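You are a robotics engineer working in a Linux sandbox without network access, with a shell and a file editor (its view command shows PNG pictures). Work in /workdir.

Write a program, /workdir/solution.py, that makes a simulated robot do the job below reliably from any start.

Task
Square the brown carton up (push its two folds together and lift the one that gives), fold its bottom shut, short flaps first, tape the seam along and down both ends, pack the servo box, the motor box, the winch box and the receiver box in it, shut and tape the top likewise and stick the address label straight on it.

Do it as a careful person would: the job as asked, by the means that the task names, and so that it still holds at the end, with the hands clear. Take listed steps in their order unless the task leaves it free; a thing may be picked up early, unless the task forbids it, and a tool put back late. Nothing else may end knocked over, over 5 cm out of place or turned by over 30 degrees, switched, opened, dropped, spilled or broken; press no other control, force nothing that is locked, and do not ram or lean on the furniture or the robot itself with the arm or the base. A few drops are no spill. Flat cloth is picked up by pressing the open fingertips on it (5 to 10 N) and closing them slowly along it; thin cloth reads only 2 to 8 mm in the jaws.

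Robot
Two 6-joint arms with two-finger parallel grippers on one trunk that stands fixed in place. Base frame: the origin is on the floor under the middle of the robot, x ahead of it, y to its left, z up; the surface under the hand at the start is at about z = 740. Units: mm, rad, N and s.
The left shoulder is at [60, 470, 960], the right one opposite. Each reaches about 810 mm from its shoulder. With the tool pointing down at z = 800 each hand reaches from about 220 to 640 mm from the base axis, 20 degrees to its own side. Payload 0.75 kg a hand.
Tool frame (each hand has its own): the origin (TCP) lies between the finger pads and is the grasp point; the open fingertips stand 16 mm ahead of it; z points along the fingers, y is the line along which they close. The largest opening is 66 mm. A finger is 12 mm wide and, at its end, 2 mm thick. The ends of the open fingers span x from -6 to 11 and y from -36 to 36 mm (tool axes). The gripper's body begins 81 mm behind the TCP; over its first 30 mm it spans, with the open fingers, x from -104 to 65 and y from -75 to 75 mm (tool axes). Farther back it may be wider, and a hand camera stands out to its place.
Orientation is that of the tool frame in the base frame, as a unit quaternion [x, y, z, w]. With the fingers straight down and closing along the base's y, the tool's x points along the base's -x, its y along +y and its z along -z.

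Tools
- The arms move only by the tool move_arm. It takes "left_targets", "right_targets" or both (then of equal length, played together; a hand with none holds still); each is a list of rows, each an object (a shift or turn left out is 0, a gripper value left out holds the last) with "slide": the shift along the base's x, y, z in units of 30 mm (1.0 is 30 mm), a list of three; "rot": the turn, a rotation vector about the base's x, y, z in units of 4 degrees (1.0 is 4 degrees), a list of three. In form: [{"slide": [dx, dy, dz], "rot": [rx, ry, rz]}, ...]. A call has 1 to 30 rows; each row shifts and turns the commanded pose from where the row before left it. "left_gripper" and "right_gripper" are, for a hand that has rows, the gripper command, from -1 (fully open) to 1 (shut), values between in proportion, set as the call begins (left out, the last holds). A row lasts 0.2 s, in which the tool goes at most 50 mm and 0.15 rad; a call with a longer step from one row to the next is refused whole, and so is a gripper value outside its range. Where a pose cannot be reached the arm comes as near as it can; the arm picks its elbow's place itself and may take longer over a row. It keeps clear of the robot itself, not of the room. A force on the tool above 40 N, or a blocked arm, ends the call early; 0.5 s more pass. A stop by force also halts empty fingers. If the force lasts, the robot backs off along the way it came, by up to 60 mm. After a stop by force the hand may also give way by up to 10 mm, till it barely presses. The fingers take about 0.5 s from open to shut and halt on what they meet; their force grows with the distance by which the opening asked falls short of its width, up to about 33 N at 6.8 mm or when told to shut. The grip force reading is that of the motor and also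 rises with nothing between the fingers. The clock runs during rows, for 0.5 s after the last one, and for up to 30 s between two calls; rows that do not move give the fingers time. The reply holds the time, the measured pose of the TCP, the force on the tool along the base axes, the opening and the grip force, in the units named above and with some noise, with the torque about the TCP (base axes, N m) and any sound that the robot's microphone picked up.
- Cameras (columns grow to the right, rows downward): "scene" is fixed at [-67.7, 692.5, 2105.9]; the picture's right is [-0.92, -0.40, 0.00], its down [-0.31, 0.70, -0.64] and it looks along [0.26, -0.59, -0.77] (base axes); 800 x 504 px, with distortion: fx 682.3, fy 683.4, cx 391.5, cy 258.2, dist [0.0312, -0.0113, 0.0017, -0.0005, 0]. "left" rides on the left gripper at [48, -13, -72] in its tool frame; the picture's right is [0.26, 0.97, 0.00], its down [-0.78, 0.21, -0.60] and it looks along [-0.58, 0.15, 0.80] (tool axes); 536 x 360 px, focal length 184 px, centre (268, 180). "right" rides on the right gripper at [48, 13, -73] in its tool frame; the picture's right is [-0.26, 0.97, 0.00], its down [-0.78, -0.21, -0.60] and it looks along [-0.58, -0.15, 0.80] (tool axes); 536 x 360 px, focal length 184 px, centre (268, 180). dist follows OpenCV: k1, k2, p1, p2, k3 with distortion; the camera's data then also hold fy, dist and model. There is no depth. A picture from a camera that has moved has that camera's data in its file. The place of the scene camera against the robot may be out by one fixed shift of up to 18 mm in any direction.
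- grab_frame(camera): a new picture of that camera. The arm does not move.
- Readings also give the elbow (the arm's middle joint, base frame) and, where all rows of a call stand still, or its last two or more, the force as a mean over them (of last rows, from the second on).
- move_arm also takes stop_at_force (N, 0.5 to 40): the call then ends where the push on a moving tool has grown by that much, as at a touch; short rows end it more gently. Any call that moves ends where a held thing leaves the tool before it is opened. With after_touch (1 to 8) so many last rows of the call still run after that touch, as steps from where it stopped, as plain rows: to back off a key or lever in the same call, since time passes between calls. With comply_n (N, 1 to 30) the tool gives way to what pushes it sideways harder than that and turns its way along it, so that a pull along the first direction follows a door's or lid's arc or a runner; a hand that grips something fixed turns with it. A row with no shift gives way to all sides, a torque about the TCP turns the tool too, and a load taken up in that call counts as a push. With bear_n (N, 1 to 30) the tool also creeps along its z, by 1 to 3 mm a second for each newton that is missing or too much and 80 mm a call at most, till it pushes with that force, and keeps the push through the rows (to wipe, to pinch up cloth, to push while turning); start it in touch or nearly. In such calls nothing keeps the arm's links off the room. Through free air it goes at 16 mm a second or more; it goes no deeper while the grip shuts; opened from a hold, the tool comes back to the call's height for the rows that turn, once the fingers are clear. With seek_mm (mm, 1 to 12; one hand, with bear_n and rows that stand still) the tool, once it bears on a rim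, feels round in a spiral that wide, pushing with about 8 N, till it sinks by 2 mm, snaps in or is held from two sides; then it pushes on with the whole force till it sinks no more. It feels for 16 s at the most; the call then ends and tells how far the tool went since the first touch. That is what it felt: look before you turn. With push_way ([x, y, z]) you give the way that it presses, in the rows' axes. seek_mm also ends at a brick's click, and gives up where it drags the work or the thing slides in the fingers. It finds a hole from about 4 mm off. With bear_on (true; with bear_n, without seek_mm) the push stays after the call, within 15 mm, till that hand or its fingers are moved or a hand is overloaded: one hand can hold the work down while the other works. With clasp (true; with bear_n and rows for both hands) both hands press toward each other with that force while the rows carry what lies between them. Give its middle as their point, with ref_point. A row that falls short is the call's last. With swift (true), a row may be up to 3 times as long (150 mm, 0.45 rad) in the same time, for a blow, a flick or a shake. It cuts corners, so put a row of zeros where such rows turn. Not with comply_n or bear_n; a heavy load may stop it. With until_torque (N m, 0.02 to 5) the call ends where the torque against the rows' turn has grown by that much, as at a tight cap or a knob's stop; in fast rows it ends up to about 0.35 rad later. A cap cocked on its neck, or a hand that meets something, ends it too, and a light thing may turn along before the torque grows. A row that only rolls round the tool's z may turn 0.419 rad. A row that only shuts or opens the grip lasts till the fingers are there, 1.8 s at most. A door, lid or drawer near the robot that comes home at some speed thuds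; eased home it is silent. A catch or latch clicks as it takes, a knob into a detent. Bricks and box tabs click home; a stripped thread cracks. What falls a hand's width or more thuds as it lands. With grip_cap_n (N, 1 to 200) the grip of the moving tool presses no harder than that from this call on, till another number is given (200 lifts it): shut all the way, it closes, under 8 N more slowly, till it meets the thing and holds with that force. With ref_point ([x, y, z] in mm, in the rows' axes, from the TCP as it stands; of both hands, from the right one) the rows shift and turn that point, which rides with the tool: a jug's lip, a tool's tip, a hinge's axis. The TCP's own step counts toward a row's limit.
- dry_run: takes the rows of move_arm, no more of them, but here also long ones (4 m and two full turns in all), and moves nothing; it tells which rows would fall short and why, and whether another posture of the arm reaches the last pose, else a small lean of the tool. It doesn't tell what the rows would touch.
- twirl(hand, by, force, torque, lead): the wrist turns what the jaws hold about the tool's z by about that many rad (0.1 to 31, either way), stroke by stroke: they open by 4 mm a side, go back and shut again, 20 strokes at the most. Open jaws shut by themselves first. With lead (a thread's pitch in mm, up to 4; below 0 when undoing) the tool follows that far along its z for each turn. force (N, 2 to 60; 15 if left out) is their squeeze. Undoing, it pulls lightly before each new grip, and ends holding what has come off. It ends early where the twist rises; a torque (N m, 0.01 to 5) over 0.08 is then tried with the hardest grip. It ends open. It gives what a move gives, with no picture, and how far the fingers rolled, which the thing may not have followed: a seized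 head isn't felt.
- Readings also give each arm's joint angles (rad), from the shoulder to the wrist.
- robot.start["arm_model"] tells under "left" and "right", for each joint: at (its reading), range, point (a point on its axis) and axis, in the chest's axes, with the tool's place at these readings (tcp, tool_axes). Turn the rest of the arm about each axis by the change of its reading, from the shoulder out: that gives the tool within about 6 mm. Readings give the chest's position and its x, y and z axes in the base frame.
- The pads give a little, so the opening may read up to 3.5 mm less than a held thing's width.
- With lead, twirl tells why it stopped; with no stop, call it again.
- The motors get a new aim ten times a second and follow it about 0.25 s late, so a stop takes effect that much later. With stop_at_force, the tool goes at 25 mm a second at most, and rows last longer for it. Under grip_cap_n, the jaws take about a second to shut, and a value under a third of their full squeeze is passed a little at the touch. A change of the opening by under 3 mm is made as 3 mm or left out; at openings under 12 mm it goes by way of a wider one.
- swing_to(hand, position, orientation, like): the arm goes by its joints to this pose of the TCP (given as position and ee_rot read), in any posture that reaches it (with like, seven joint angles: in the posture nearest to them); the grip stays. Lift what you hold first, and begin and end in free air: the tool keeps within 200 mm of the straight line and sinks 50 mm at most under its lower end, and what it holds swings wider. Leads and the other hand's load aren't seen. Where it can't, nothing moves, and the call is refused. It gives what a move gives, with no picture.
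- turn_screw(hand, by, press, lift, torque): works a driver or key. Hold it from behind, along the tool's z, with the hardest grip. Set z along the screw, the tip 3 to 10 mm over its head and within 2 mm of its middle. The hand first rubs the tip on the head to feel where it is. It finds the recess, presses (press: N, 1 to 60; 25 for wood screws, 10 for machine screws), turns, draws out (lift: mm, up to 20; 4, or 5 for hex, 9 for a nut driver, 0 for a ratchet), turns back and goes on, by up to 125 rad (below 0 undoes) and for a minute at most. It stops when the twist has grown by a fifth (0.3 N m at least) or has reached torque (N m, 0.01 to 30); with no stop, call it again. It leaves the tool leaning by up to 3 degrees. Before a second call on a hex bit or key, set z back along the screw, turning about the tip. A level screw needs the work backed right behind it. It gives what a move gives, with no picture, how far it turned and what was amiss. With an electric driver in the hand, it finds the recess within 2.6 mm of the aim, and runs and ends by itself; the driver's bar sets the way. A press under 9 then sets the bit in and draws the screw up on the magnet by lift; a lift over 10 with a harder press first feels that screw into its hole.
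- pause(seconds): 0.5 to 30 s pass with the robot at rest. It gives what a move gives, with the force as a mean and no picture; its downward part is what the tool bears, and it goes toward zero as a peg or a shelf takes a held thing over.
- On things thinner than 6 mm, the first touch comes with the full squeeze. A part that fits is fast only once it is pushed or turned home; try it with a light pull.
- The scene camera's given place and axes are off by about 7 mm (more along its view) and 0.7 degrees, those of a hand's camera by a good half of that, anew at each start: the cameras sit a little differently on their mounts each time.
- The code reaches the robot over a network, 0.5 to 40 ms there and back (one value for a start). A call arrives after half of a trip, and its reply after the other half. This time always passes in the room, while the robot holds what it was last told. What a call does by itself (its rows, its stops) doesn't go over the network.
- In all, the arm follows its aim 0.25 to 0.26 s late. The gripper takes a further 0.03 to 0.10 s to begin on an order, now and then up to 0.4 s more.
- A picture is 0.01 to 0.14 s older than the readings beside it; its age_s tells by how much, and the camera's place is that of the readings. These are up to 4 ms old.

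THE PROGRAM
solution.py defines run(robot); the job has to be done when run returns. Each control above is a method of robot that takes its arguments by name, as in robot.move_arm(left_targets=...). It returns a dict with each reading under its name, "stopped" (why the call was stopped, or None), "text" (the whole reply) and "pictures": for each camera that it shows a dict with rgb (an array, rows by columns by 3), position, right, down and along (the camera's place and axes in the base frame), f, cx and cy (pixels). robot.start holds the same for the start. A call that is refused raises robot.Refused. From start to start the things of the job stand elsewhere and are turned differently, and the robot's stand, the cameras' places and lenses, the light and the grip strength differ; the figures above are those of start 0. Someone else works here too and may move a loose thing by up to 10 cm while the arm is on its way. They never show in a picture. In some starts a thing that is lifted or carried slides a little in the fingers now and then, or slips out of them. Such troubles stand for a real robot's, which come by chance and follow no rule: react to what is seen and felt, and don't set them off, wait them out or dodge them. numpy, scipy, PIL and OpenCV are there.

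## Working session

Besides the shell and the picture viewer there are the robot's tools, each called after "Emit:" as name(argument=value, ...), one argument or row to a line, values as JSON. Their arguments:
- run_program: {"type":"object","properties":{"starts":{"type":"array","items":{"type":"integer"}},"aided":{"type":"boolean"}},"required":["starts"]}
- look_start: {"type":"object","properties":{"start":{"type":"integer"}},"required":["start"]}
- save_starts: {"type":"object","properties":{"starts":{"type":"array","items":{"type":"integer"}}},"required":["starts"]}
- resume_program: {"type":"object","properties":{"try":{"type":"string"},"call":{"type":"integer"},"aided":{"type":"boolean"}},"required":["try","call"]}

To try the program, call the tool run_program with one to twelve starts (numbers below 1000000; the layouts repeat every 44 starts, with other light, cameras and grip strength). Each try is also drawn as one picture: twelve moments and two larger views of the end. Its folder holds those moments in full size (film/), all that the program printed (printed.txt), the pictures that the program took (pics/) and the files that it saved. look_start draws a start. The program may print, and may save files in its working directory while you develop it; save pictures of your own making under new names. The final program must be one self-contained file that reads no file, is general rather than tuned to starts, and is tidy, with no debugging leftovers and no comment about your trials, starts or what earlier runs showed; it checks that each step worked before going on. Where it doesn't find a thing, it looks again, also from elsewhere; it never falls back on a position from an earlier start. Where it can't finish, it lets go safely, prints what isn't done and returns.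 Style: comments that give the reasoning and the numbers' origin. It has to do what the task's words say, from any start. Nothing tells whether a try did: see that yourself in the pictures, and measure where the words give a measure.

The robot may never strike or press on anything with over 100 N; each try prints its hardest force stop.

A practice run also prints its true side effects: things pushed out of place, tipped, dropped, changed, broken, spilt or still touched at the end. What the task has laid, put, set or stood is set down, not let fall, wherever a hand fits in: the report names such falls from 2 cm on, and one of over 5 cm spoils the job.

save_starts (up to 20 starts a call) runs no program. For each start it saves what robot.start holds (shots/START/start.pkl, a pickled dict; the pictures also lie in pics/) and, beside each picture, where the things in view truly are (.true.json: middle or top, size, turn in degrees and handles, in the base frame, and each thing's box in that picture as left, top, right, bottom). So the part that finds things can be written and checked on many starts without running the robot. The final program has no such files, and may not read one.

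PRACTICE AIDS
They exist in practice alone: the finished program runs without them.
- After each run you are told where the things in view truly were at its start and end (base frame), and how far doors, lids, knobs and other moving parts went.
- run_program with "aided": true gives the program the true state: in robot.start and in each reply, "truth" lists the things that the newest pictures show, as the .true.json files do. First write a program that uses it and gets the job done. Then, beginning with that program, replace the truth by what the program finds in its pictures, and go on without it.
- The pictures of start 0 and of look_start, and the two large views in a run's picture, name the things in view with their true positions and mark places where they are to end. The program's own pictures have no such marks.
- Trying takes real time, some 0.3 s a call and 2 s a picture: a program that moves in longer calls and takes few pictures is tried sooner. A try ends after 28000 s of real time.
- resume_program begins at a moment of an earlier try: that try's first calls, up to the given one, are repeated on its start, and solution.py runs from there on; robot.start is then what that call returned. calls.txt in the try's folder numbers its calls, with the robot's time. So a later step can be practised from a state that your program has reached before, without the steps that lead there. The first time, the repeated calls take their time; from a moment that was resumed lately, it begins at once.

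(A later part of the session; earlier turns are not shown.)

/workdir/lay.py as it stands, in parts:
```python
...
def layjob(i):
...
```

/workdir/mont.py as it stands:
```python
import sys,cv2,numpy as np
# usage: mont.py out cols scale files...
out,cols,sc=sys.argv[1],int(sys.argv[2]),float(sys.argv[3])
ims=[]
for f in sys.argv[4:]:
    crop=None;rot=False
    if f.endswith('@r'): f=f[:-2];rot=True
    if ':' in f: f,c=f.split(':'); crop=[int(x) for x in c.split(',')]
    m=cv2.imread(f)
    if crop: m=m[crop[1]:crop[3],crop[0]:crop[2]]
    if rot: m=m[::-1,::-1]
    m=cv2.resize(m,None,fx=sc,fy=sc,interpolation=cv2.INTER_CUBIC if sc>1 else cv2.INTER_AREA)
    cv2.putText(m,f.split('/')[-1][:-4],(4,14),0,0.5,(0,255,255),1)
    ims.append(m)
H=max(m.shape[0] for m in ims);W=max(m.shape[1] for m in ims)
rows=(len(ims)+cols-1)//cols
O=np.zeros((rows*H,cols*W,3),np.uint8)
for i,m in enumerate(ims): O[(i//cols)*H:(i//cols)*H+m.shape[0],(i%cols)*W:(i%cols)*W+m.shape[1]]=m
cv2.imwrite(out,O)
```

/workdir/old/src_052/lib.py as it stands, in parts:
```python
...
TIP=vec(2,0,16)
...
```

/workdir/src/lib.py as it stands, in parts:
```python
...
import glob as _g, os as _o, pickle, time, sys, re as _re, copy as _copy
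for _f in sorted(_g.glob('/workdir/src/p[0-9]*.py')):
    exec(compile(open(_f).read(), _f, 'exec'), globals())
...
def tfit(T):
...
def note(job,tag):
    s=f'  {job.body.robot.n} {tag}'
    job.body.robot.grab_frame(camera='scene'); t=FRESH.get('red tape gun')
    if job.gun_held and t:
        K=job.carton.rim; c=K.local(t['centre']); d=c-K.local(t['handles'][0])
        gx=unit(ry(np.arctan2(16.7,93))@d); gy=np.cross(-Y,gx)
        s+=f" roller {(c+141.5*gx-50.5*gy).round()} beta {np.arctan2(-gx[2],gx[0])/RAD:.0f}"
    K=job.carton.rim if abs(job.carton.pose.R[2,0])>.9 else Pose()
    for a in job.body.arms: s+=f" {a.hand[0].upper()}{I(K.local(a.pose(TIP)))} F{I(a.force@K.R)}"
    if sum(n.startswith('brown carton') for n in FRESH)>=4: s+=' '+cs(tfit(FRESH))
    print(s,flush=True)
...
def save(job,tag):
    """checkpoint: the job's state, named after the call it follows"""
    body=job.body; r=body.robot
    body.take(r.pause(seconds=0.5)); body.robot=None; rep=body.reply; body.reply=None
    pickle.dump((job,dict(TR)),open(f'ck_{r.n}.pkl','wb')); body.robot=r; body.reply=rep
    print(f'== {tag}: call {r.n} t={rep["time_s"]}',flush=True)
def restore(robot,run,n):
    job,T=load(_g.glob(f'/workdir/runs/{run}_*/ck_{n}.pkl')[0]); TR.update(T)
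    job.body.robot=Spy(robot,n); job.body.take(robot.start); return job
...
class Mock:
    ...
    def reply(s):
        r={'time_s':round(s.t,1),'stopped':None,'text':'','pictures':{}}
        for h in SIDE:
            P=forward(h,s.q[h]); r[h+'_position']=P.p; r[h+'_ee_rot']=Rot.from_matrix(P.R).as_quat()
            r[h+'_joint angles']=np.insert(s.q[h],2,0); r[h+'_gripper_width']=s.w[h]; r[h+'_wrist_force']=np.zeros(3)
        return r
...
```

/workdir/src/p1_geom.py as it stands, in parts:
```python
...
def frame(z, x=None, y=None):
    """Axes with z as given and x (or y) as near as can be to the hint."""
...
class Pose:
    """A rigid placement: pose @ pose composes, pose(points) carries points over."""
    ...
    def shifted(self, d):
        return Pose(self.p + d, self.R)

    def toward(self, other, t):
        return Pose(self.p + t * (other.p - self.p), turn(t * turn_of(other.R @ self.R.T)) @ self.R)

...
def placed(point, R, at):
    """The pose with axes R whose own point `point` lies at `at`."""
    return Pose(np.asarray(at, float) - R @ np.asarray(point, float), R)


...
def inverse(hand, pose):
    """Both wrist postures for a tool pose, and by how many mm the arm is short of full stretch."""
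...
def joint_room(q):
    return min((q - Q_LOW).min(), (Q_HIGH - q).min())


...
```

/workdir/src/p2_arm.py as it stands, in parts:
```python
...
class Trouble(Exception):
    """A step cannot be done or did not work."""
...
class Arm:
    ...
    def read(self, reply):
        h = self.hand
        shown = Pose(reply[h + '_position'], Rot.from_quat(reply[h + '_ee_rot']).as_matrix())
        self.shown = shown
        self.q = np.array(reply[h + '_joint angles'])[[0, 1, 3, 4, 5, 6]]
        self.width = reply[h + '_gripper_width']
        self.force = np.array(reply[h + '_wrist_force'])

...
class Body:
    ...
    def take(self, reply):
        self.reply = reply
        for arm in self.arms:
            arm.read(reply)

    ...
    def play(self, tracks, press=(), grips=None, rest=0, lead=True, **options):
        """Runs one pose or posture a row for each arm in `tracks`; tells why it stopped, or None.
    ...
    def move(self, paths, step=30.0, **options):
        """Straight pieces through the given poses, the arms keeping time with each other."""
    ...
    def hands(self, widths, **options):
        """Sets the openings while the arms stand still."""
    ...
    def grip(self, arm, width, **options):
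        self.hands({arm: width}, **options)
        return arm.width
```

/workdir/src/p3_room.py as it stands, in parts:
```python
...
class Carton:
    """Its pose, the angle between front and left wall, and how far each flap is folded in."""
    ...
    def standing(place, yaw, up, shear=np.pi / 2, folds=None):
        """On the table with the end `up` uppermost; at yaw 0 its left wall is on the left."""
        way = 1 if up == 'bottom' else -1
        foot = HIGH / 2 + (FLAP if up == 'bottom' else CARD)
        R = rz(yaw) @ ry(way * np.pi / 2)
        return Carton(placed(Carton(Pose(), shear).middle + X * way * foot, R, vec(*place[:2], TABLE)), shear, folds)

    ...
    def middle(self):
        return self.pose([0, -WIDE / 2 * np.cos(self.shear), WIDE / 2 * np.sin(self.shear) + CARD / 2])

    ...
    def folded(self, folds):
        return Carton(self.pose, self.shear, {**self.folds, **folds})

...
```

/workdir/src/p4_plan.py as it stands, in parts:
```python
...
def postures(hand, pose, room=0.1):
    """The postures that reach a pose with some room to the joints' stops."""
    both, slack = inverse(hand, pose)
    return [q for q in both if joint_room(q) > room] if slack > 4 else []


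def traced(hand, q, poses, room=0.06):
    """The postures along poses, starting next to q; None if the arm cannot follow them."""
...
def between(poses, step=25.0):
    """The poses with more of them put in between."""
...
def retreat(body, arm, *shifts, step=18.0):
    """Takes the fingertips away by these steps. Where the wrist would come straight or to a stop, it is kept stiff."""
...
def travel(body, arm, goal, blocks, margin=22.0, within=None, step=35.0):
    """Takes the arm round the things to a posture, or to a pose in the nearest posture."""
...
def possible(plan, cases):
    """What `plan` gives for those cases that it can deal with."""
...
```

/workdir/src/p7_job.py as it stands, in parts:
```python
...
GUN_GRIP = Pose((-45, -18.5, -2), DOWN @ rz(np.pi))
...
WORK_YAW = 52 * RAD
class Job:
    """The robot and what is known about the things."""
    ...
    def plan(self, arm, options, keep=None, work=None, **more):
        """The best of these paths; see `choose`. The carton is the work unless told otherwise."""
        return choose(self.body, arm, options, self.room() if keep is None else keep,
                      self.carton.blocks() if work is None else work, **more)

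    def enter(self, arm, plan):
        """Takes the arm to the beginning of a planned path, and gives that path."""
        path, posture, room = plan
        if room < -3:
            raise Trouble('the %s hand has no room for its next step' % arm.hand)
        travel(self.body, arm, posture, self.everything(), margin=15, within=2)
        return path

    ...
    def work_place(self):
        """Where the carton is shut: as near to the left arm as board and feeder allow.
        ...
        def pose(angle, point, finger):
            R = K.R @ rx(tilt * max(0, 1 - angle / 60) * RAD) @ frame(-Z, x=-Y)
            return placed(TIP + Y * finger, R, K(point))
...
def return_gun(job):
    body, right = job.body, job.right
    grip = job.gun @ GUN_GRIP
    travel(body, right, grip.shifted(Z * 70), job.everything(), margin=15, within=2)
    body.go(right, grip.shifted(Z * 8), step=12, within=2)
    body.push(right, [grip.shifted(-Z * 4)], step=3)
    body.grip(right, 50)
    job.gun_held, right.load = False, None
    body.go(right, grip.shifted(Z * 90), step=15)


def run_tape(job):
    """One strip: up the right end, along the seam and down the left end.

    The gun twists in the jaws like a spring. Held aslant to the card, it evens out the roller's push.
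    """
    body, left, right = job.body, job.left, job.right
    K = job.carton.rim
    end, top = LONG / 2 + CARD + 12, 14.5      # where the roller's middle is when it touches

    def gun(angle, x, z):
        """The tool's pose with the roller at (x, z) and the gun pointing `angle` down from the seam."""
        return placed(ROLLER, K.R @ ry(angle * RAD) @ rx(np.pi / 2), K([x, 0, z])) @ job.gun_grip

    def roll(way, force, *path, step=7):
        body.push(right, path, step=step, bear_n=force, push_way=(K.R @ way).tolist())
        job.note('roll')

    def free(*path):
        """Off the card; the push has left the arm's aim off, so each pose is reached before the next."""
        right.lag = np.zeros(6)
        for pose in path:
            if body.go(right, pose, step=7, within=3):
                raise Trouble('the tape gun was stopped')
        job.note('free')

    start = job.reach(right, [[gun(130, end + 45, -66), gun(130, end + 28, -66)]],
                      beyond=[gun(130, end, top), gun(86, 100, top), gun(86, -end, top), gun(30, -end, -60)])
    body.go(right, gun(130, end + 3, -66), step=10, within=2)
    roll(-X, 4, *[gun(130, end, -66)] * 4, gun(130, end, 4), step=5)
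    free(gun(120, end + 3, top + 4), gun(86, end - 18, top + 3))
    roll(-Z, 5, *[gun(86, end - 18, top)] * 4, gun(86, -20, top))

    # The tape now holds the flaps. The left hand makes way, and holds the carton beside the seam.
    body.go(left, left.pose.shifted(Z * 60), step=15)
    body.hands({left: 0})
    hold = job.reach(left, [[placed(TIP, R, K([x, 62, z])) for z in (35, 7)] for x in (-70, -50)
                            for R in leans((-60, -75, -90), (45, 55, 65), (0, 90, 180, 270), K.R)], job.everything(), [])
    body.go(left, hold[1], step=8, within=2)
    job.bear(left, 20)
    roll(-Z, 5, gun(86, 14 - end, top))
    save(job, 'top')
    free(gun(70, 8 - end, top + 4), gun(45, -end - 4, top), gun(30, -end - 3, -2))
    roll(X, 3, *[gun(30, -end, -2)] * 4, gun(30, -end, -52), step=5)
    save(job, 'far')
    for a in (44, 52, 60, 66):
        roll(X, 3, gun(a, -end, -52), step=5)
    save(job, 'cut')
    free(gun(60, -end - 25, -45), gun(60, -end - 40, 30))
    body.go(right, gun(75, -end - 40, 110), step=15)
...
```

View /tmp/m.png

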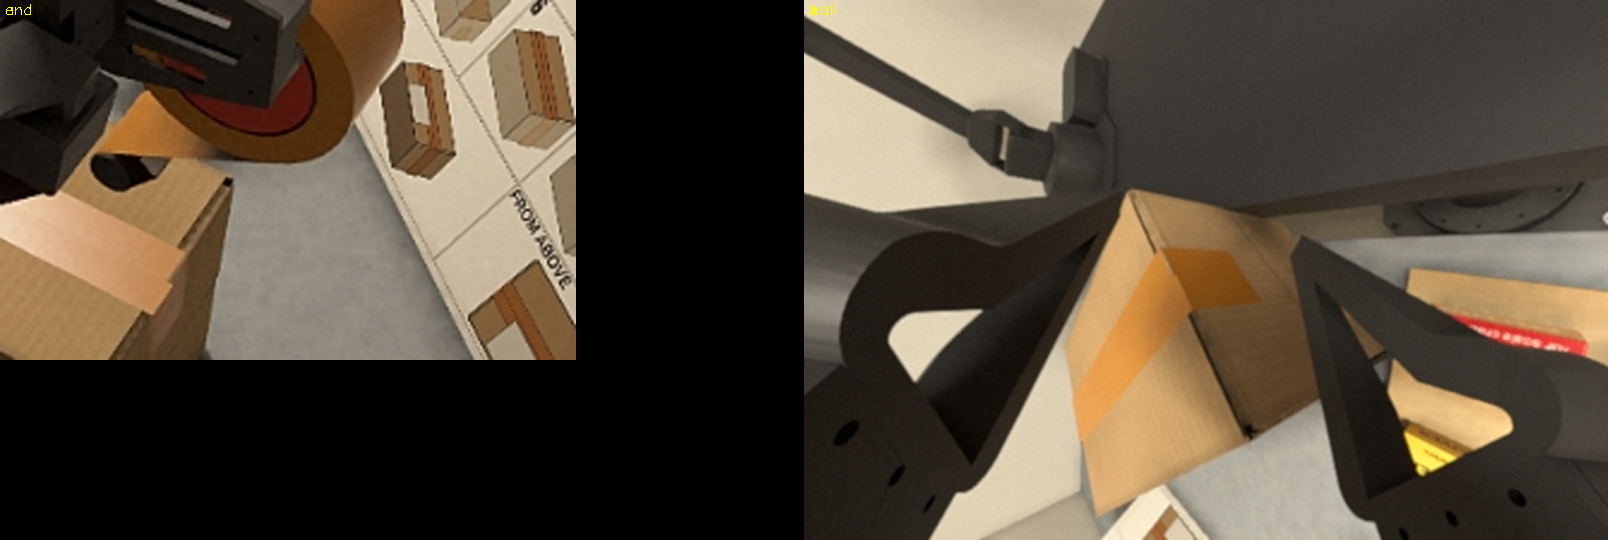

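```bash
cd /workdir
python3 - <<'E'
s=open('src/p7_job.py').read()
a=s.index("    save(job, 'top')")
new='''    if stop: return
    free(gun(70, 8 - end, top + 4), gun(45, -end - 4, top), gun(30, -end - 3, -2))
    roll(X, 3, *[gun(30, -end, -2)] * 4, gun(30, -end, -41), step=5)
    for a in (44, 52, 58, 64):
        roll(X, 3, gun(a, -end, -41), step=5)
    free(gun(55, -end - 25, -41), gun(55, -end - 40, 40))
    body.go(right, gun(75, -end - 40, 110), step=15)
    retreat(body, left, Z * 70)


def turn_over(job):
    """Clasps the carton's ends between the open hands, rolls it half round and stands it on its bottom."""
    body, left, right = job.body, job.left, job.right
    K = job.carton.rim
    # The line through the fingertips goes through the carton's weight, 13 mm off the walls' middle.
    first = K @ Pose((0, 0, -HIGH / 2 - 13))
    place = job.work_place()
    last = Pose((*place, TABLE + CARD + HIGH / 2 + 13), rz(WORK_YAW - np.pi / 2))

    def plans(case):
        sense, yaw, y = case
        air = Pose((place[0], y, 1000), rz((yaw - 90) * RAD))
        found = []
        for arm in body.arms:
            side, paths = -SIDE[arm.hand], []
            for face, tilt_in, tilt_out in product((1, -1), (20, 35), (35, 48)):
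                def hand(axis, roll, tilt, off=0):
                    R = axis.R @ ry(-side * tilt * RAD) @ rx(sense * roll * RAD) @ frame(-side * X, y=face * Y)
                    return placed(TIP, R, axis([side * (LONG / 2 + CARD + 8 * np.sin(tilt * RAD) + off), 0, off / 2]))
                paths.append([hand(first, 0, tilt_in, 40), hand(first, 0, tilt_in), hand(first.shifted(Z * 70), 0, tilt_in)]
                             + [hand(air, roll, 0) for roll in (0, 45, 90, 135, 180)]
                             + [hand(last.shifted(Z * z), 180, tilt_out) for z in (100, 12, -4)]
                             + [hand(last, 180, tilt_out, 20)])
            found.append(job.plan(arm, paths))
        return found

    body.hands({left: OPEN, right: OPEN})
    cases = product((1, -1), (10, 25), (place[1] + 50,))
    best = max(possible(plans, cases), key=lambda both: min(plan[2] for plan in both))
    paths = {arm: job.enter(arm, plan) for arm, plan in zip(body.arms, best)}

    def carry(a, b, step):
        if body.move({arm: path[a:b] for arm, path in paths.items()}, step=step, press=body.arms, clasp=True, bear_n=6):
            raise Trouble('the hands were stopped while they turned the carton')
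        job.note('carry')

    body.move({arm: path[1:2] for arm, path in paths.items()}, step=8)
    body.play({arm: [path[1]] * 10 for arm, path in paths.items()}, press=body.arms, clasp=True, bear_n=6)
    job.note('clasp')
    carry(2, 3, 10)
    carry(3, 4, 14)
    carry(4, 6, 16)
    carry(6, 8, 16)
    carry(8, 9, 14)
    carry(9, 10, 10)
    carry(10, 11, 4)
    body.move({arm: path[11:] for arm, path in paths.items()}, step=6)
    job.carton = Carton.standing(place, WORK_YAW + np.pi, 'top')
    for arm in body.arms:
        retreat(body, arm, -70 * arm.pose.R[:, 2])
'''
s=s[:a]+new
s=s.replace("def run_tape(job):","def run_tape(job, stop=False):")
s=s.replace("    grip = job.gun @ GUN_GRIP\n    travel(body, right, grip.shifted(Z * 70)","    grip = job.gun @ job.gun_grip\n    travel(body, right, grip.shifted(Z * 70)")
open('src/p7_job.py','w').write(s)
E
cat > k6.py <<'E'
from lay import *
import lib
lib.shot=lib.save=lambda *a:None
for i in [int(a) for a in sys.argv[1:]]:
    job,T=layjob(i); print('#',i,job.work_place())
    job.carton=Carton.standing(job.work_place(),WORK_YAW if i>1 else 43*RAD,'bottom').folded({(w,'bottom'):np.pi/2 for w in WALLS})
    for h,p in (('left',(330,200,1080)),('right',(380,-400,1050))):
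        job.body.robot.q[h]=postures(h,Pose(p,DOWN))[0]
    job.body.take(job.body.robot.reply())
    try:
        t=time.time(); turn_over(job); print(round(time.time()-t,1),'s')
    except Trouble as e: print('TROUBLE',e)
E
python3 k6.py 1 3 8 0 2
```

```text
# 1 [ 336. -160.]
TROUBLE the left arm has no posture for its next step
# 3 [ 340. -140.]
TROUBLE the left arm has no posture for its next step
# 8 [ 431. -155.]
TROUBLE the left arm has no posture for its next step
# 0 [ 344. -276.]
TROUBLE the left arm has no posture for its next step
# 2 [ 395. -160.]
TROUBLE the left arm has no posture for its next step
```

```bash
cd /workdir; cat > k7.py <<'E'
from lay import *
np.set_printoptions(precision=2)
K=Carton.standing((336,-160),52*RAD,'bottom').rim
first=K@Pose((0,0,-63)); last=Pose((336,-160,807),first.R)
for yaw,y,z in ((10,-110,1000),(0,-50,1000)):
  air=Pose((336,y,z),rz((yaw-90)*RAD))
  for h in SIDE:
    side=-SIDE[h]
    def hand(axis,roll,tilt,off=0):
        R=axis.R@ry(-side*tilt*RAD)@rx(roll*RAD)@frame(-side*X,y=Y)
        return placed(TIP,R,axis([side*(124+off),0,0]))
    for n,p in (('first',hand(first,0,35)),('air',hand(air,0,0)),('last',hand(last,0,45))):
        qs,sl=inverse(h,p); print(h,n,round(sl),*[np.round(q/RAD).astype(int) for q in qs])
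E
python3 k7.py
```

```text
left first 158 [ 85  33  96 -81  37 111] [ 85  33  96  99 -37 -69]
left air 276 [  48   15  125  142   57 -157] [ 48  15 125 -38 -57  23]
left last 142 [ 83  39  91 -67  33  98] [ 83  39  91 113 -33 -82]
right first 77 [ 14  47  70  41 101  46] [  14   47   70 -139 -101 -134]
right air 268 [  4  17 123  86  94  39] [   4   17  123  -94  -94 -141]
right last 92 [16 47 75 35 89 43] [  16   47   75 -145  -89 -137]
left first 158 [ 85  33  96 -81  37 111] [ 85  33  96  99 -37 -69]
left air 274 [  33   16  125  117   70 -145] [ 33  16 125 -63 -70  35]
left last 142 [ 83  39  91 -67  33  98] [ 83  39  91 113 -33 -82]
right first 77 [ 14  47  70  41 101  46] [  14   47   70 -139 -101 -134]
right air 316 [ 16  11 134 103  81  34] [  16   11  134  -77  -81 -146]
right last 92 [16 47 75 35 89 43] [  16   47   75 -145  -89 -137]
```

```bash
cd /workdir; python3 - <<'E'
s=open('src/p7_job.py').read()
a=s.index("                def hand(axis, roll, tilt, off=0):"); b=s.index("            found.append(job.plan(arm, paths))")
new='''                def hand(axis, roll, tilt, off=0):
                    """The hand rocks about the line through its fingertips, so that it slants down at both ends."""
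                    R = axis.R @ rx(sense * roll * RAD) @ ry(-side * tilt * RAD) @ frame(-side * X, y=face * Y)
                    return placed(TIP, R, axis([side * (LONG / 2 + CARD + abs(tilt) / 7 + off), 0, off / 2]))
                paths.append([hand(first, 0, tilt_in, 40)] + [hand(first.shifted(Z * z), 0, tilt_in) for z in (0, 70)]
                             + [hand(air, 180 * t, tilt_in - t * (tilt_in + tilt_out)) for t in np.linspace(0, 1, 5)]
                             + [hand(last.shifted(Z * z), 180, -tilt_out) for z in (100, 12, -4)]
                             + [hand(last, 180, -tilt_out, 20)])
'''
s=s[:a]+new+s[b:]
open('src/p7_job.py','w').write(s)
E
python3 k6.py 1 3 8 0 2 4 5 6 7 9 10
```

```text
# 1 [ 336. -160.]
TROUBLE the left arm has no posture for its next step
# 3 [ 340. -140.]
   left room -30 (-38, 70, 0) slack 178 q5 -0.9
TROUBLE the left hand has no room for its next step
# 8 [ 431. -155.]
TROUBLE the left arm has no posture for its next step
# 0 [ 344. -276.]
   left room -30 (-47, 70, 0) slack 43 q5 -0.7
TROUBLE the left hand has no room for its next step
# 2 [ 395. -160.]
TROUBLE the left arm has no posture for its next step
# 4 [ 339. -140.]
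   left room -30 (-38, 70, 0) slack 178 q5 -0.9
TROUBLE the left hand has no room for its next step
# 5 [ 345. -213.]
TROUBLE the left arm has no posture for its next step
# 6 [ 432. -140.]
TROUBLE the left arm has no posture for its next step
# 7 [ 436. -165.]
TROUBLE the left arm has no posture for its next step
# 9 [ 395. -160.]
TROUBLE the left arm has no posture for its next step
# 10 [ 344. -205.]
TROUBLE the left arm has no posture for its next step
```

```bash
cd /workdir; cat > k7.py <<'E'
from lay import *
np.set_printoptions(precision=2)
for place in ((336,-160),(431,-155),(344,-276)):
  K=Carton.standing(place,50*RAD,'bottom').rim
  first=K@Pose((0,0,-63)); last=Pose((*place,807),first.R)
  for yaw,dy,z in product((0,20),(0,80),(980,)):
    air=Pose((place[0],place[1]+dy,z),rz((yaw-90)*RAD)); out=[]
    for h in SIDE:
      side=-SIDE[h]; ok=[]
      for sense,face,ti,to in product((1,-1),(1,-1),(20,35,50),(35,50)):
        def hand(axis,roll,tilt,off=0):
            R=axis.R@rx(sense*roll*RAD)@ry(-side*tilt*RAD)@frame(-side*X,y=face*Y)
            return placed(TIP,R,axis([side*(124+off),0,0]))
        path=[hand(first,0,ti),hand(first.shifted(Z*70),0,ti)]+[hand(air,180*t,ti-t*(ti+to)) for t in np.linspace(0,1,5)]+[hand(last.shifted(Z*z),180,-to) for z in (100,0)]
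        for q in postures(h,path[0]):
            tr=traced(h,q,between(path))
            if tr: ok.append((sense,face,ti,to,round(min(joint_room(t) for t in tr)/RAD),round(min(abs(t[4]) for t in tr)/RAD)))
      ok.sort(key=lambda o:-min(o[4]*2,o[5]))
      out.append(h[0]+str(len(ok))+' '+' '.join(str([o for o in ok if o[0]==s][:1]).replace(' ','') for s in (1,-1)))
    print(place,yaw,dy,*out)
E
python3 k7.py
```

```text
(336, -160) 0 0 l0 [] [] r14 [(1,1,50,50,27,59)] [(-1,-1,50,50,27,59)]
(336, -160) 0 80 l1 [(1,-1,35,50,32,6)] [] r14 [(1,1,50,50,27,44)] [(-1,-1,50,50,27,44)]
(336, -160) 20 0 l0 [] [] r12 [(1,1,35,35,19,84)] [(-1,-1,35,50,20,73)]
(336, -160) 20 80 l1 [(1,1,20,35,30,3)] [] r14 [(1,1,50,50,25,66)] [(-1,-1,50,50,25,66)]
(431, -155) 0 0 l0 [] [] r0 [] []
(431, -155) 0 80 l0 [] [] r0 [] []
(431, -155) 20 0 l0 [] [] r0 [] []
(431, -155) 20 80 l0 [] [] r0 [] []
(344, -276) 0 0 l0 [] [] r8 [(1,1,50,50,19,78)] [(-1,-1,50,50,19,78)]
(344, -276) 0 80 l0 [] [] r8 [(1,1,50,50,24,65)] [(-1,-1,50,50,24,65)]
(344, -276) 20 0 l0 [] [] r8 [(1,1,50,35,9,87)] [(-1,-1,35,50,9,86)]
(344, -276) 20 80 l0 [] [] r8 [(1,1,50,35,16,78)] [(-1,-1,50,50,14,80)]
```

```bash
cd /workdir; cat > k7.py <<'E'
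from lay import *
np.set_printoptions(precision=2)
for place in ((336,-160),(436,-165),(344,-276),(440,-280)):
  for yaw,dy,z in product((0,-12),(0,60),(960,)):
    K=Carton.standing(place,yaw*RAD,'bottom').rim
    first=Pose((*place,863),rz((yaw-90)*RAD)); last=Pose((*place,807),first.R)
    air=Pose((place[0],place[1]+dy,z),rz((yaw-90)*RAD)); out=[]
    for h in SIDE:
      side=-SIDE[h]; ok=[]
      for sense,face,ti,to in product((1,-1),(1,-1),(10,20,35),(25,35,50)):
        def hand(axis,roll,tilt,off=0):
            R=axis.R@rx(sense*roll*RAD)@ry(-side*tilt*RAD)@frame(-side*X,y=face*Y)
            return placed(TIP,R,axis([side*(124+off),0,0]))
        path=[hand(first,0,ti),hand(first.shifted(Z*70),0,ti)]+[hand(air,180*t,ti-t*(ti+to)) for t in np.linspace(0,1,5)]+[hand(last.shifted(Z*z),180,-to) for z in (100,0)]
        for q in postures(h,path[0]):
            tr=traced(h,q,between(path))
            if tr: ok.append((sense,face,ti,to,round(min(joint_room(t) for t in tr)/RAD),round(min(abs(t[4]) for t in tr)/RAD),round(tr[0][4])))
      ok.sort(key=lambda o:-min(o[4]*2,o[5]))
      out.append(h[0]+str(len(ok))+' '+' '.join(str([o for o in ok if o[0]==s][:1]).replace(' ','') for s in (1,-1)))
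    print(place,yaw,dy,*out)
E
python3 k7.py
```

```text
(336, -160) 0 0 l33 [(1,1,10,25,28,37,-1)] [(-1,1,20,25,28,35,1)] r35 [(1,1,10,50,23,44,1)] [(-1,-1,35,25,31,60,1)]
(336, -160) 0 60 l36 [(1,1,10,25,28,38,-1)] [(-1,1,10,25,22,38,1)] r36 [(1,1,10,50,29,44,1)] [(-1,-1,35,25,33,60,1)]
(336, -160) -12 0 l36 [(1,1,10,35,24,45,-1)] [(-1,1,10,25,22,47,1)] r24 [(1,1,10,50,27,36,1)] [(-1,-1,35,25,22,52,1)]
(336, -160) -12 60 l36 [(1,1,20,35,25,45,-1)] [(-1,1,20,35,25,45,1)] r24 [(1,1,10,50,27,36,1)] [(-1,-1,35,25,23,46,1)]
(436, -165) 0 0 l36 [(1,1,10,35,21,39,-1)] [(-1,1,10,25,19,39,1)] r34 [(1,1,35,35,31,61,1)] [(-1,-1,20,25,31,69,1)]
(436, -165) 0 60 l36 [(1,-1,10,50,21,41,1)] [(-1,1,35,35,21,39,1)] r36 [(1,1,20,35,34,61,1)] [(-1,-1,35,25,32,64,1)]
(436, -165) -12 0 l28 [(1,1,35,35,10,49,-1)] [(-1,-1,20,35,12,46,-1)] r36 [(1,1,10,35,26,53,1)] [(-1,-1,35,25,37,54,1)]
(436, -165) -12 60 l33 [(1,-1,20,35,12,55,1)] [(-1,-1,20,35,12,51,-1)] r36 [(1,1,10,35,26,52,1)] [(-1,-1,35,25,37,52,1)]
(344, -276) 0 0 l32 [(1,1,10,25,16,30,-1)] [(-1,1,35,25,16,27,1)] r18 [(1,1,35,35,20,66,1)] [(-1,-1,35,50,23,54,1)]
(344, -276) 0 60 l30 [(1,1,10,25,16,30,-1)] [(-1,1,20,25,16,30,1)] r32 [(1,1,35,50,24,54,1)] [(-1,-1,35,35,28,66,1)]
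(344, -276) -12 0 l21 [(1,1,35,35,8,35,-1)] [(-1,1,10,35,8,29,1)] r27 [(1,1,35,50,25,47,1)] [(-1,-1,35,35,27,60,1)]
(344, -276) -12 60 l24 [(1,1,10,35,8,44,-1)] [(-1,1,10,35,8,34,1)] r30 [(1,1,10,50,25,47,1)] [(-1,-1,35,25,26,65,1)]
(440, -280) 0 0 l0 [] [] r18 [(1,1,35,25,21,75,1)] [(-1,-1,10,25,22,79,2)]
(440, -280) 0 60 l0 [] [] r29 [(1,1,35,25,27,75,1)] [(-1,-1,20,50,28,60,1)]
(440, -280) -12 0 l0 [] [] r33 [(1,1,35,35,27,62,1)] [(-1,-1,35,35,28,62,1)]
(440, -280) -12 60 l0 [] [] r35 [(1,1,10,35,27,62,1)] [(-1,-1,35,25,32,66,1)]
```

```bash
cd /workdir; cat > k8.py <<'E'
from lay import *
for i in range(20):
    job,T=layjob(i); l=job.label.p
    print(i,'c',I(l[:2]-(124,230)),'carton',I(job.carton.pose.p[:2]),'board',I(job.board.pose.p[:2]),'work',I(job.work_place()),end=' | ' if i%2==0 else '\n')
E
python3 k8.py
```

```text
0 c [405,-234] carton [350,-270] board [339,-6] work [344,-276] | 1 c [395,-148] carton [395,-148] board [331,104] work [336,-160]
2 c [452,-135] carton [435,-172] board [390,113] work [395,-160] | 3 c [396,-32] carton [362,-75] board [335,198] work [340,-140]
4 c [399,-86] carton [363,-127] board [334,156] work [339,-140] | 5 c [395,-198] carton [395,-198] board [340,57] work [345,-213]
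6 c [495,-48] carton [437,-89] board [427,214] work [432,-140] | 7 c [506,-144] carton [442,-161] board [431,106] work [436,-165]
8 c [495,-148] carton [459,-171] board [426,116] work [431,-155] | 9 c [445,-148] carton [444,-148] board [390,107] work [395,-160]
10 c [404,-185] carton [374,-205] board [339,61] work [344,-205] | 11 c [506,-65] carton [462,-116] board [433,166] work [438,-140]
12 c [445,-148] carton [417,-164] board [383,110] work [388,-160] | 13 c [495,-98] carton [481,-128] board [437,153] work [442,-140]
14 c [448,-45] carton [419,-85] board [373,211] work [378,-140] | 15 c [450,-128] carton [408,-183] board [374,108] work [379,-165]
16 c [395,-48] carton [395,-48] board [329,197] work [334,-140] | 17 c [495,-198] carton [465,-215] board [434,59] work [439,-211]
18 c [495,-148] carton [495,-148] board [440,107] work [445,-160] | 19 c [495,-198] carton [448,-236] board [440,57] work [445,-213]
```

```bash
cd /workdir; python3 - <<'E'
s=open('src/p7_job.py').read()
a=s.index("def turn_over(job):")
new='''def carry(job, motions):
    """Both open hands clasp the carton's ends and take it along.

    A motion is the way of the line between the hands, as (frame, roll about its x), with the
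    choice of slants that a hand may have on it. A hand rocks about its two fingertips.
    """
    body = job.body

    def plans(motion):
        way, slants = motion
        found = []
        for arm in body.arms:
            side, paths = -SIDE[arm.hand], []
            for face, slant in product((1, -1), slants):
                path = []
                for (line, roll), tilt in zip(way, slant):
                    R = line.R @ rx(roll * RAD) @ ry(-side * tilt * RAD) @ frame(-side * X, y=face * Y)
                    path.append(placed(TIP, R, line([side * (LONG / 2 + CARD + abs(tilt) / 7), 0, 0])))
                paths.append([path[0].shifted(way[0][0].R @ vec(side * 35, 0, 25))] + path
                             + [path[-1].shifted(way[-1][0].R @ vec(side * 22, 0, 12))])
            found.append(job.plan(arm, paths))
        return found

    body.hands({arm: OPEN for arm in body.arms})
    best = max(possible(plans, motions), key=lambda both: min(plan[2] for plan in both))
    paths = {arm: job.enter(arm, plan) for arm, plan in zip(body.arms, best)}
    body.move({arm: path[1:2] for arm, path in paths.items()}, step=8)
    body.play({arm: [path[1]] * 8 for arm, path in paths.items()}, press=body.arms, clasp=True, bear_n=6)
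    job.note('clasp')
    for part, step in ((slice(2, -2), 14), (slice(-2, -1), 5)):
        if body.move({arm: path[part] for arm, path in paths.items()}, step=step, press=body.arms, clasp=True, bear_n=6):
            raise Trouble('the hands were stopped while they held the carton')
        job.note('carry')
    for arm in body.arms:
        arm.lag = np.zeros(6)
    body.move({arm: path[-1:] for arm, path in paths.items()}, step=6)
    for arm in body.arms:
        retreat(body, arm, -50 * arm.pose.R[:, 2])


def straighten(job):
    """Turns the shut carton on the table till its ends face the two arms."""
    K = job.carton.rim
    line = K @ Pose((0, 0, -22))
    end = Pose(vec(*job.work_place(), line.p[2]), rz(-np.pi / 2))
    carry(job, [([(line.toward(end, t), 0) for t in (0, 0.3, 0.6, 0.95, 1)], [[tilt] * 5 for tilt in (66, 58, 50)])])


def turn_over(job):
    """Lifts the carton, rolls it half round and stands it on its bottom."""
    K = job.carton.rim
    # The hands' line goes through the carton's weight, 13 mm off the walls' middle.
    first = K @ Pose((0, 0, -HIGH / 2 - 13))
    last = Pose(vec(*job.work_place(), TABLE + CARD + HIGH / 2 + 13), rz(-np.pi / 2))
    # The flaps sweep a circle of 150 mm, and must clear the feeder.
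    air = Pose(vec(*last.p[:2], 985), last.R)
    parts = np.linspace(0, 1, 5)
    slants = [[a, a, *(a - parts * (a + b)), -b, -b, -b] for a in (20, 35) for b in (35, 48)]
    carry(job, [([(first, 0), (first.shifted(Z * 60), 0)] + [(air, roll * t) for t in parts]
                 + [(last.shifted(Z * z), roll) for z in (100, 14, -4)], slants) for roll in (180, -180)])
    job.carton = Carton.standing(last.p, np.pi, 'top')
'''
s=s[:a]+new
open('src/p7_job.py','w').write(s)
s=open('k6.py').read().replace("t=time.time(); turn_over(job);","t=time.time(); straighten(job); job.carton=Carton.standing(job.work_place(),0,'bottom',folds=job.carton.folds); turn_over(job);")
open('k6.py','w').write(s)
E
python3 k6.py 1 3 0 19 6
```

```text
# 1 [ 336. -160.]
   left room 15 (-47, 24, 0) slack 91 q5 0.9
   right room 15 (133, 24, 180) slack 110 q5 1.5
   left room 15 (-90, 55, -180) slack 154 q5 0.6
   right room 15 (90, 55, 180) slack 274 q5 1.2
1.1 s
# 3 [ 340. -140.]
   left room 15 (-38, 24, 0) slack 99 q5 1.0
   right room 15 (142, 24, -180) slack 67 q5 1.6
   left room 15 (-90, 55, -180) slack 165 q5 0.6
   right room 15 (90, 55, 180) slack 271 q5 1.1
1.0 s
# 0 [ 344. -276.]
   left room 15 (-47, 40, 0) slack 36 q5 0.8
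   right room 15 (133, 24, 180) slack 117 q5 1.6
   left room 15 (-90, 70, -180) slack 60 q5 0.6
   right room 15 (90, 55, 180) slack 240 q5 1.4
0.8 s
# 19 [ 445. -213.]
TROUBLE the right arm has no posture for its next step
# 6 [ 432. -140.]
TROUBLE the right arm has no posture for its next step
```

```bash
cd /workdir; python3 - <<'E'
s=open('src/p7_job.py').read()
s=s.replace("paths.append([path[0].shifted(way[0][0].R @ vec(side * 35, 0, 25))] + path","paths.append([path[0].shifted(way[0][0].R[:, 0] * side * 18 - path[0].R[:, 2] * 20)] + path")
s=s.replace("for tilt in (66, 58, 50)","for tilt in (82, 74, 66, 58, 50)")
open('src/p7_job.py','w').write(s)
E
python3 k6.py 19 6 7 13 18 17 | cut -c1-60 | paste - - - - - -
cat > solution.py <<'E'
import sys; sys.path.insert(0,'/workdir/src'); from lib import *
import traceback, inspect
Job.see_carton=true_carton
def run(robot):
    job=restore(robot,'073',219)
    src=open('/workdir/src/p7_job.py').read(); a=src.index('def run_tape'); b=src.index('def carry')
    body=src[a:b]; body=body[:body.index('    start = job.reach')]+body[body.index('    free(gun(70'):]
    exec(body,globals())
    try:
        run_tape(job); job.see_carton(); save(job,'taped')
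        return_gun(job); save(job,'gun back'); job.note('gun'); print(FRESH.get('red tape gun'))
        straighten(job); job.see_carton(); save(job,'straight')
        turn_over(job); job.see_carton(); save(job,'turned')
    except Trouble as e: print('TROUBLE',e,[f.line for f in traceback.extract_tb(e.__traceback__)[:3]])
E
```

```text
# 19 [ 445. -213.]	   left room 15 (-38, 40, 0) slack 29 q5 0.8	   right room 15 (142, 8, 0) slack 28 q5 1.7	   left room 15 (-90, 55, -180) slack 44 q5 0.7	   right room 15 (90, 55, 180) slack 161 q5 1.3	1.0 s
# 6 [ 432. -140.]	   left room 15 (-38, 24, 0) slack 48 q5 1.0	   right room 15 (142, 8, 0) slack 18 q5 1.7	   left room 15 (-90, 55, -180) slack 98 q5 0.8	   right room 15 (90, 55, 180) slack 180 q5 1.2	1.0 s
# 7 [ 436. -165.]	   left room 15 (-38, 32, 0) slack 49 q5 0.9	   right room 15 (142, 8, 0) slack 23 q5 1.7	   left room 15 (-90, 55, -180) slack 80 q5 0.7	   right room 15 (90, 55, 180) slack 176 q5 1.2	1.0 s
# 13 [ 442. -140.]	   left room 15 (-38, 32, 0) slack 62 q5 0.8	   right room 15 (142, 8, 0) slack 9 q5 1.8	   left room 15 (-90, 55, -180) slack 89 q5 0.8	   right room 15 (90, 55, 180) slack 171 q5 1.2	1.1 s
# 18 [ 445. -160.]	   left room 15 (-38, 32, 0) slack 47 q5 0.8	   right room 15 (142, 8, 0) slack 13 q5 1.7	   left room 15 (-90, 55, -180) slack 76 q5 0.8	   right room 15 (90, 55, 180) slack 167 q5 1.2	1.0 s
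# 17 [ 439. -211.]	   left room 15 (-38, 40, 0) slack 35 q5 0.8	   right room 15 (142, 8, 0) slack 33 q5 1.6	   left room 15 (-90, 55, -180) slack 50 q5 0.7	   right room 15 (90, 55, 180) slack 167 q5 1.3	1.0 s
```

Emit:
resume_program(
  try="073_start1",
  call=219,
  aided=true,
)

```text
start 1: the program ran to its end; ended at 443 s after 86 calls; force stops 1, the hardest at 40 N; side effects: post carton is still touched; post carton front bottom is still touched; picture: runs/074_start1/film.png
truly, at the start (base frame, mm): brown carton middle [395.0, -148.0, 742.0], turned -90.0 degrees; servo box middle [289.0, 159.0, 765.0], turned -96.0 degrees; brown carton inside top [350.0, -148.0, 828.0], turned -90.0 degrees; motor box middle [279.0, 59.0, 769.0], turned -96.0 degrees; winch box middle [382.0, 149.0, 767.0], turned -96.0 degrees; receiver box middle [372.0, 50.0, 761.0], turned -96.0 degrees; address label middle [519.0, 82.0, 815.0], turned -90.0 degrees; goods board middle [331.0, 104.0, 744.0], turned -96.0 degrees; brown carton back wall middle [395.0, -318.0, 752.0], turned to 178.0 degrees (shut 90.0, open 0.0); brown carton back bottom flap middle [301.0, -318.0, 752.0], turned to 0.0 degrees (shut 90.0, open 0.0); brown carton left wall middle [395.0, -113.0, 749.0], turned to 2.0 degrees (shut 90.0, open 0.0); brown carton front bottom flap middle [301.0, -148.0, 742.0], turned to 0.0 degrees (shut 90.0, open 0.0); brown carton left bottom flap middle [305.0, -113.0, 749.0], turned to 0.0 degrees (shut 90.0, open 0.0); brown carton right wall middle [395.0, -353.0, 745.0], turned to 2.0 degrees (shut 90.0, open 0.0); brown carton right bottom flap middle [305.0, -353.0, 745.0], turned to -0.0 degrees (shut 90.0, open 0.0); brown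 carton back top flap middle [489.0, -318.0, 752.0], turned to 0.0 degrees (shut 90.0, open 0.0)
truly, at the end (base frame, mm): brown carton middle [321.0, -144.0, 876.0], turned -97.0 degrees; servo box middle [289.0, 160.0, 765.0], turned -96.0 degrees; brown carton inside top [407.0, -156.0, 921.0], turned -97.0 degrees; motor box middle [278.0, 62.0, 769.0], turned -96.0 degrees; winch box middle [382.0, 150.0, 767.0], turned -96.0 degrees; receiver box middle [372.0, 51.0, 761.0], turned -96.0 degrees; address label middle [519.0, 82.0, 815.0], turned -90.0 degrees; brown carton front bottom flap middle [364.0, -150.0, 927.0], turned to 90.2 degrees (shut 90.0, open 0.0); brown carton right bottom flap middle [396.0, -231.0, 923.0], turned to 89.9 degrees (shut 90.0, open 0.0); brown carton left bottom flap middle [419.0, -75.0, 923.0], turned to 89.9 degrees (shut 90.0, open 0.0); brown carton right wall middle [392.0, -274.0, 876.0], turned to 91.5 degrees (shut 90.0, open 0.0); brown carton back bottom flap middle [451.0, -157.0, 927.0], turned to 90.1 degrees (shut 90.0, open 0.0); brown carton left wall middle [424.0, -32.0, 876.0], turned to 91.5 degrees (shut 90.0, open 0.0); brown carton front top flap middle [320.0, -144.0, 783.0], turned to -1.9 degrees (shut 90.0, open 0.0); brown carton back wall middle [494.0, -162.0, 876.0], turned to 88.5 degrees (shut 90.0, open 0.0); brown carton right top flap middle [392.0, -274.0, 786.0], turned to -0.0 degrees (shut 90.0, open 0.0)
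truly, parts that move: brown carton back wall turns from 90 (shut) to 0 (open) degrees: 178 at the start, 88.4 to 178 on the way, 88.5 at the end; brown carton back bottom flap turns from 90 (shut) to 0 (open) degrees: 0 at the start, 0 to 90.3 on the way, 90.1 at the end; brown carton left wall turns from 90 (shut) to 0 (open) degrees: 2 at the start, 2 to 91.5 on the way, 91.5 at the end; brown carton front bottom flap turns from 90 (shut) to 0 (open) degrees: 0 at the start, 0 to 90.3 on the way, 90.2 at the end; brown carton left bottom flap turns from 90 (shut) to 0 (open) degrees: 0 at the start, 0 to 90 on the way, 89.9 at the end; brown carton right wall turns from 90 (shut) to 0 (open) degrees: 2 at the start, 2 to 91.7 on the way, 91.5 at the end; brown carton right bottom flap turns from 90 (shut) to 0 (open) degrees: -0 at the start, -0 to 90 on the way, 89.9 at the end; brown carton back top flap turns from 90 (shut) to 0 (open) degrees: 0 at the start, -0.4 to 0.1 on the way, -0.2 at the end
-1,24] R[-273,12,76] F[-5,0,1] C[320,-144,876] yaw 43 pitch 90 W92 fb=90 lb=90 bb=90 rb=90
  229 roll roller [-134.    1.  -56.] beta 49 L[-67,63,10] F[2,-1,23] R[-239,16,104] F[-12,5,-11] C[320,-144,876] yaw 43 pitch 90 W92 fb=90 lb=90 bb=90 rb=90
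   >>231 heard: snap
  231 roll roller [-138.    1.  -53.] beta 58 L[-67,63,10] F[2,-1,23] R[-218,15,121] F[-13,6,-7] C[320,-144,876] yaw 43 pitch 90 W92 fb=90 lb=90 bb=90 rb=90
  233 roll roller [-140.    1.  -49.] beta 63 L[-66,63,10] F[3,0,24] R[-203,15,132] F[-12,6,-7] C[320,-144,876] yaw 43 pitch 90 W92 fb=90 lb=90 bb=90 rb=90
  235 roll roller [-145.   -0.  -45.] beta 69 L[-66,63,10] F[2,0,24] R[-186,15,140] F[-13,6,-5] C[320,-144,876] yaw 43 pitch 90 W92 fb=90 lb=90 bb=90 rb=90
  240 free roller [-189.    1.   30.] beta 60 L[-66,63,10] F[1,-1,23] R[-260,17,206] F[-10,8,-5] C[320,-144,876] yaw 43 pitch 90 W92 fb=90 lb=90 bb=90 rb=90
  see C[320,-144,876] yaw 43 pitch 90 W92 fb=90 lb=90 bb=90 rb=90
== taped: call 247 t=354.0
== gun back: call 266 t=385.7
  266 gun L[-68,64,59] F[-1,0,-3] R[362,-192,-85] F[1,1,-7] C[320,-144,876] yaw 43 pitch 90 W92 fb=90 lb=90 bb=90 rb=90
{'name': 'red tape gun', 'centre': [472.0, -516.0, 769.0], 'size': [307.0, 125.0, 58.0], 'yaw': 4.0, 'tilt': 0, 'foot_top_z': [740.0, 798.0], 'handles': [[380.0, -539.0, 769.0]]}
   left room 15 (-47, 16, 0) slack 66 q5 1.1
   right room 15 (133, 8, -180) slack 138 q5 1.3
  280 clasp L[-124,2,-28] F[-27,12,0] R[132,1,-20] F[12,4,7] C[322,-146,876] yaw 43 pitch 90 W92 fb=90 lb=90 bb=90 rb=90
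  282 carry L[-64,97,-28] F[-33,10,-4] R[115,-93,-19] F[16,4,0] C[337,-162,876] yaw -4 pitch 90 W92 fb=90 lb=90 bb=90 rb=90
  284 carry L[-58,101,-27] F[-32,10,-3] R[112,-97,-19] F[15,3,-1] C[338,-162,877] yaw -6 pitch 90 W92 fb=90 lb=90 bb=90 rb=90
  see C[333,-158,876] yaw -5 pitch 90 W92 ft=2 fb=90 lb=90 bb=90 rb=90
== straight: call 292 t=413.4
   left room 15 (-95, 55, -180) slack 154 q5 0.7
   right room 15 (85, 55, 180) slack 274 q5 1.1
  302 clasp L[-129,3,-65] F[-11,-4,4] R[125,2,-64] F[10,-3,0] C[333,-155,876] yaw -7 pitch 90 W92 ft=2 fb=90 lb=90 bb=90 rb=90
   >>305 stopped in row 25 (right hand): the force on the tool passed its limit at 4 L[-1.  1.  1.] R[-1.  0.  1.]
TROUBLE the hands were stopped while they held the carton ["turn_over(job); job.see_carton(); save(job,'turned')", 'carry(job, [([(first, 0), (first.shifted(Z * 60), 0)] + [(air, roll * t) for t in parts]', "raise Trouble('the hands were stopped while they held the carton')"]
```

```bash
cd /workdir; tail -8 runs/074_start1/calls.txt; ls runs/074_start1/film | tail -4; python3 mont.py /tmp/m.png 2 1 $(ls runs/074_start1/film/*.png | tail -4)
```

```text
298 426.1 s move_arm
299 426.8 s move_arm
300 427.5 s move_arm
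301 429.1 s move_arm
302 431.2 s move_arm
303 431.2 s grab_frame
304 437.7 s move_arm
305 443.3 s move_arm
08_405s.png
09_407s.png
10_412s.png
11_443s.png
```

View /tmp/m.png

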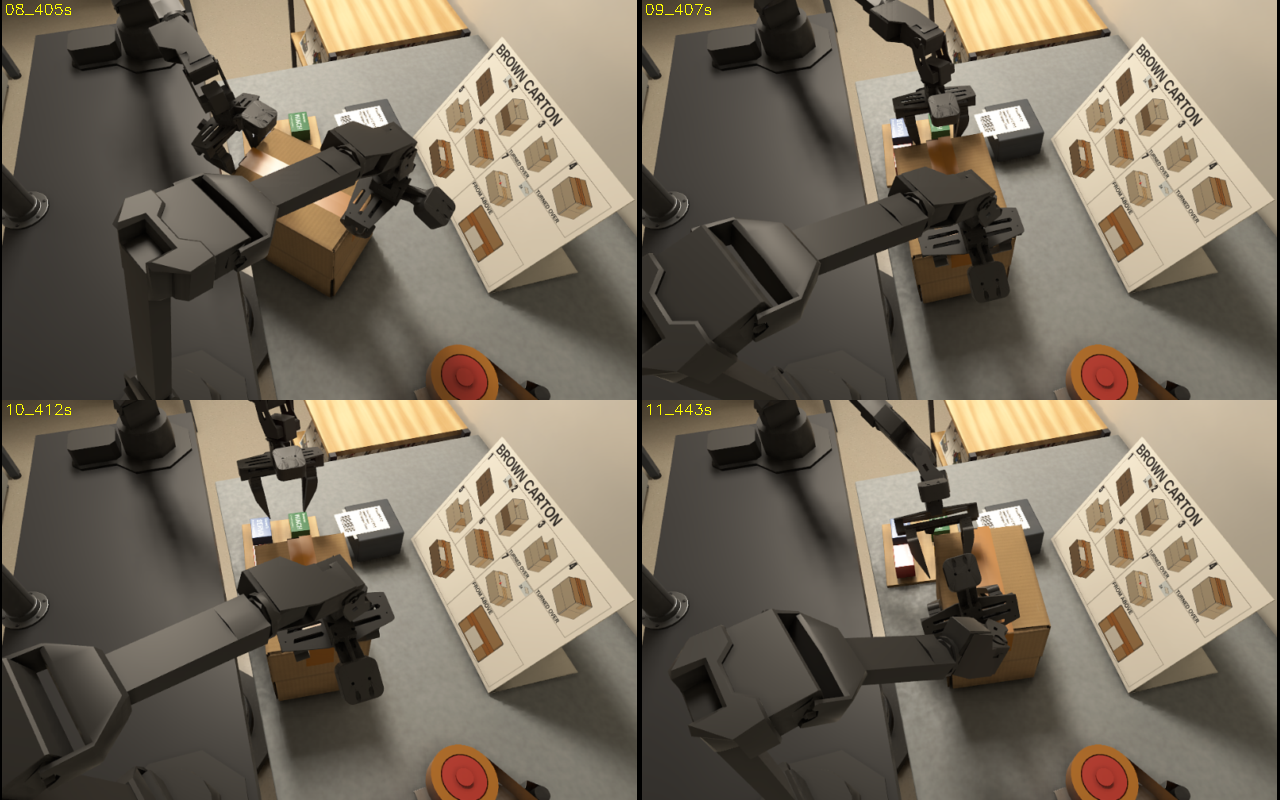

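```bash
cd /workdir
python3 - <<'E'
s=open('src/p7_job.py').read()
s=s.replace("for part, step in ((slice(2, -2), 14), (slice(-2, -1), 5)):","for part, step in [(slice(k, k + 1), 14) for k in range(2, len(paths[job.left]) - 2)] + [(slice(-2, -1), 5)]:")
open('src/p7_job.py','w').write(s)
E
cat > solution.py <<'E'
import sys; sys.path.insert(0,'/workdir/src'); from lib import *
import traceback, inspect
Job.see_carton=true_carton
def run(robot):
    job=restore(robot,'074',292)
    def nt(job,tag):
        note(job,tag)
        if tag=='carry' and tfit(FRESH).middle[2]<880 and job.left.pose.p[2]>930: raise Trouble('lost')
    Job.note=nt
    try:
        turn_over(job); job.see_carton(); save(job,'turned')
    except Trouble as e: print('TROUBLE',e)
E
```

```text
(no output)
```

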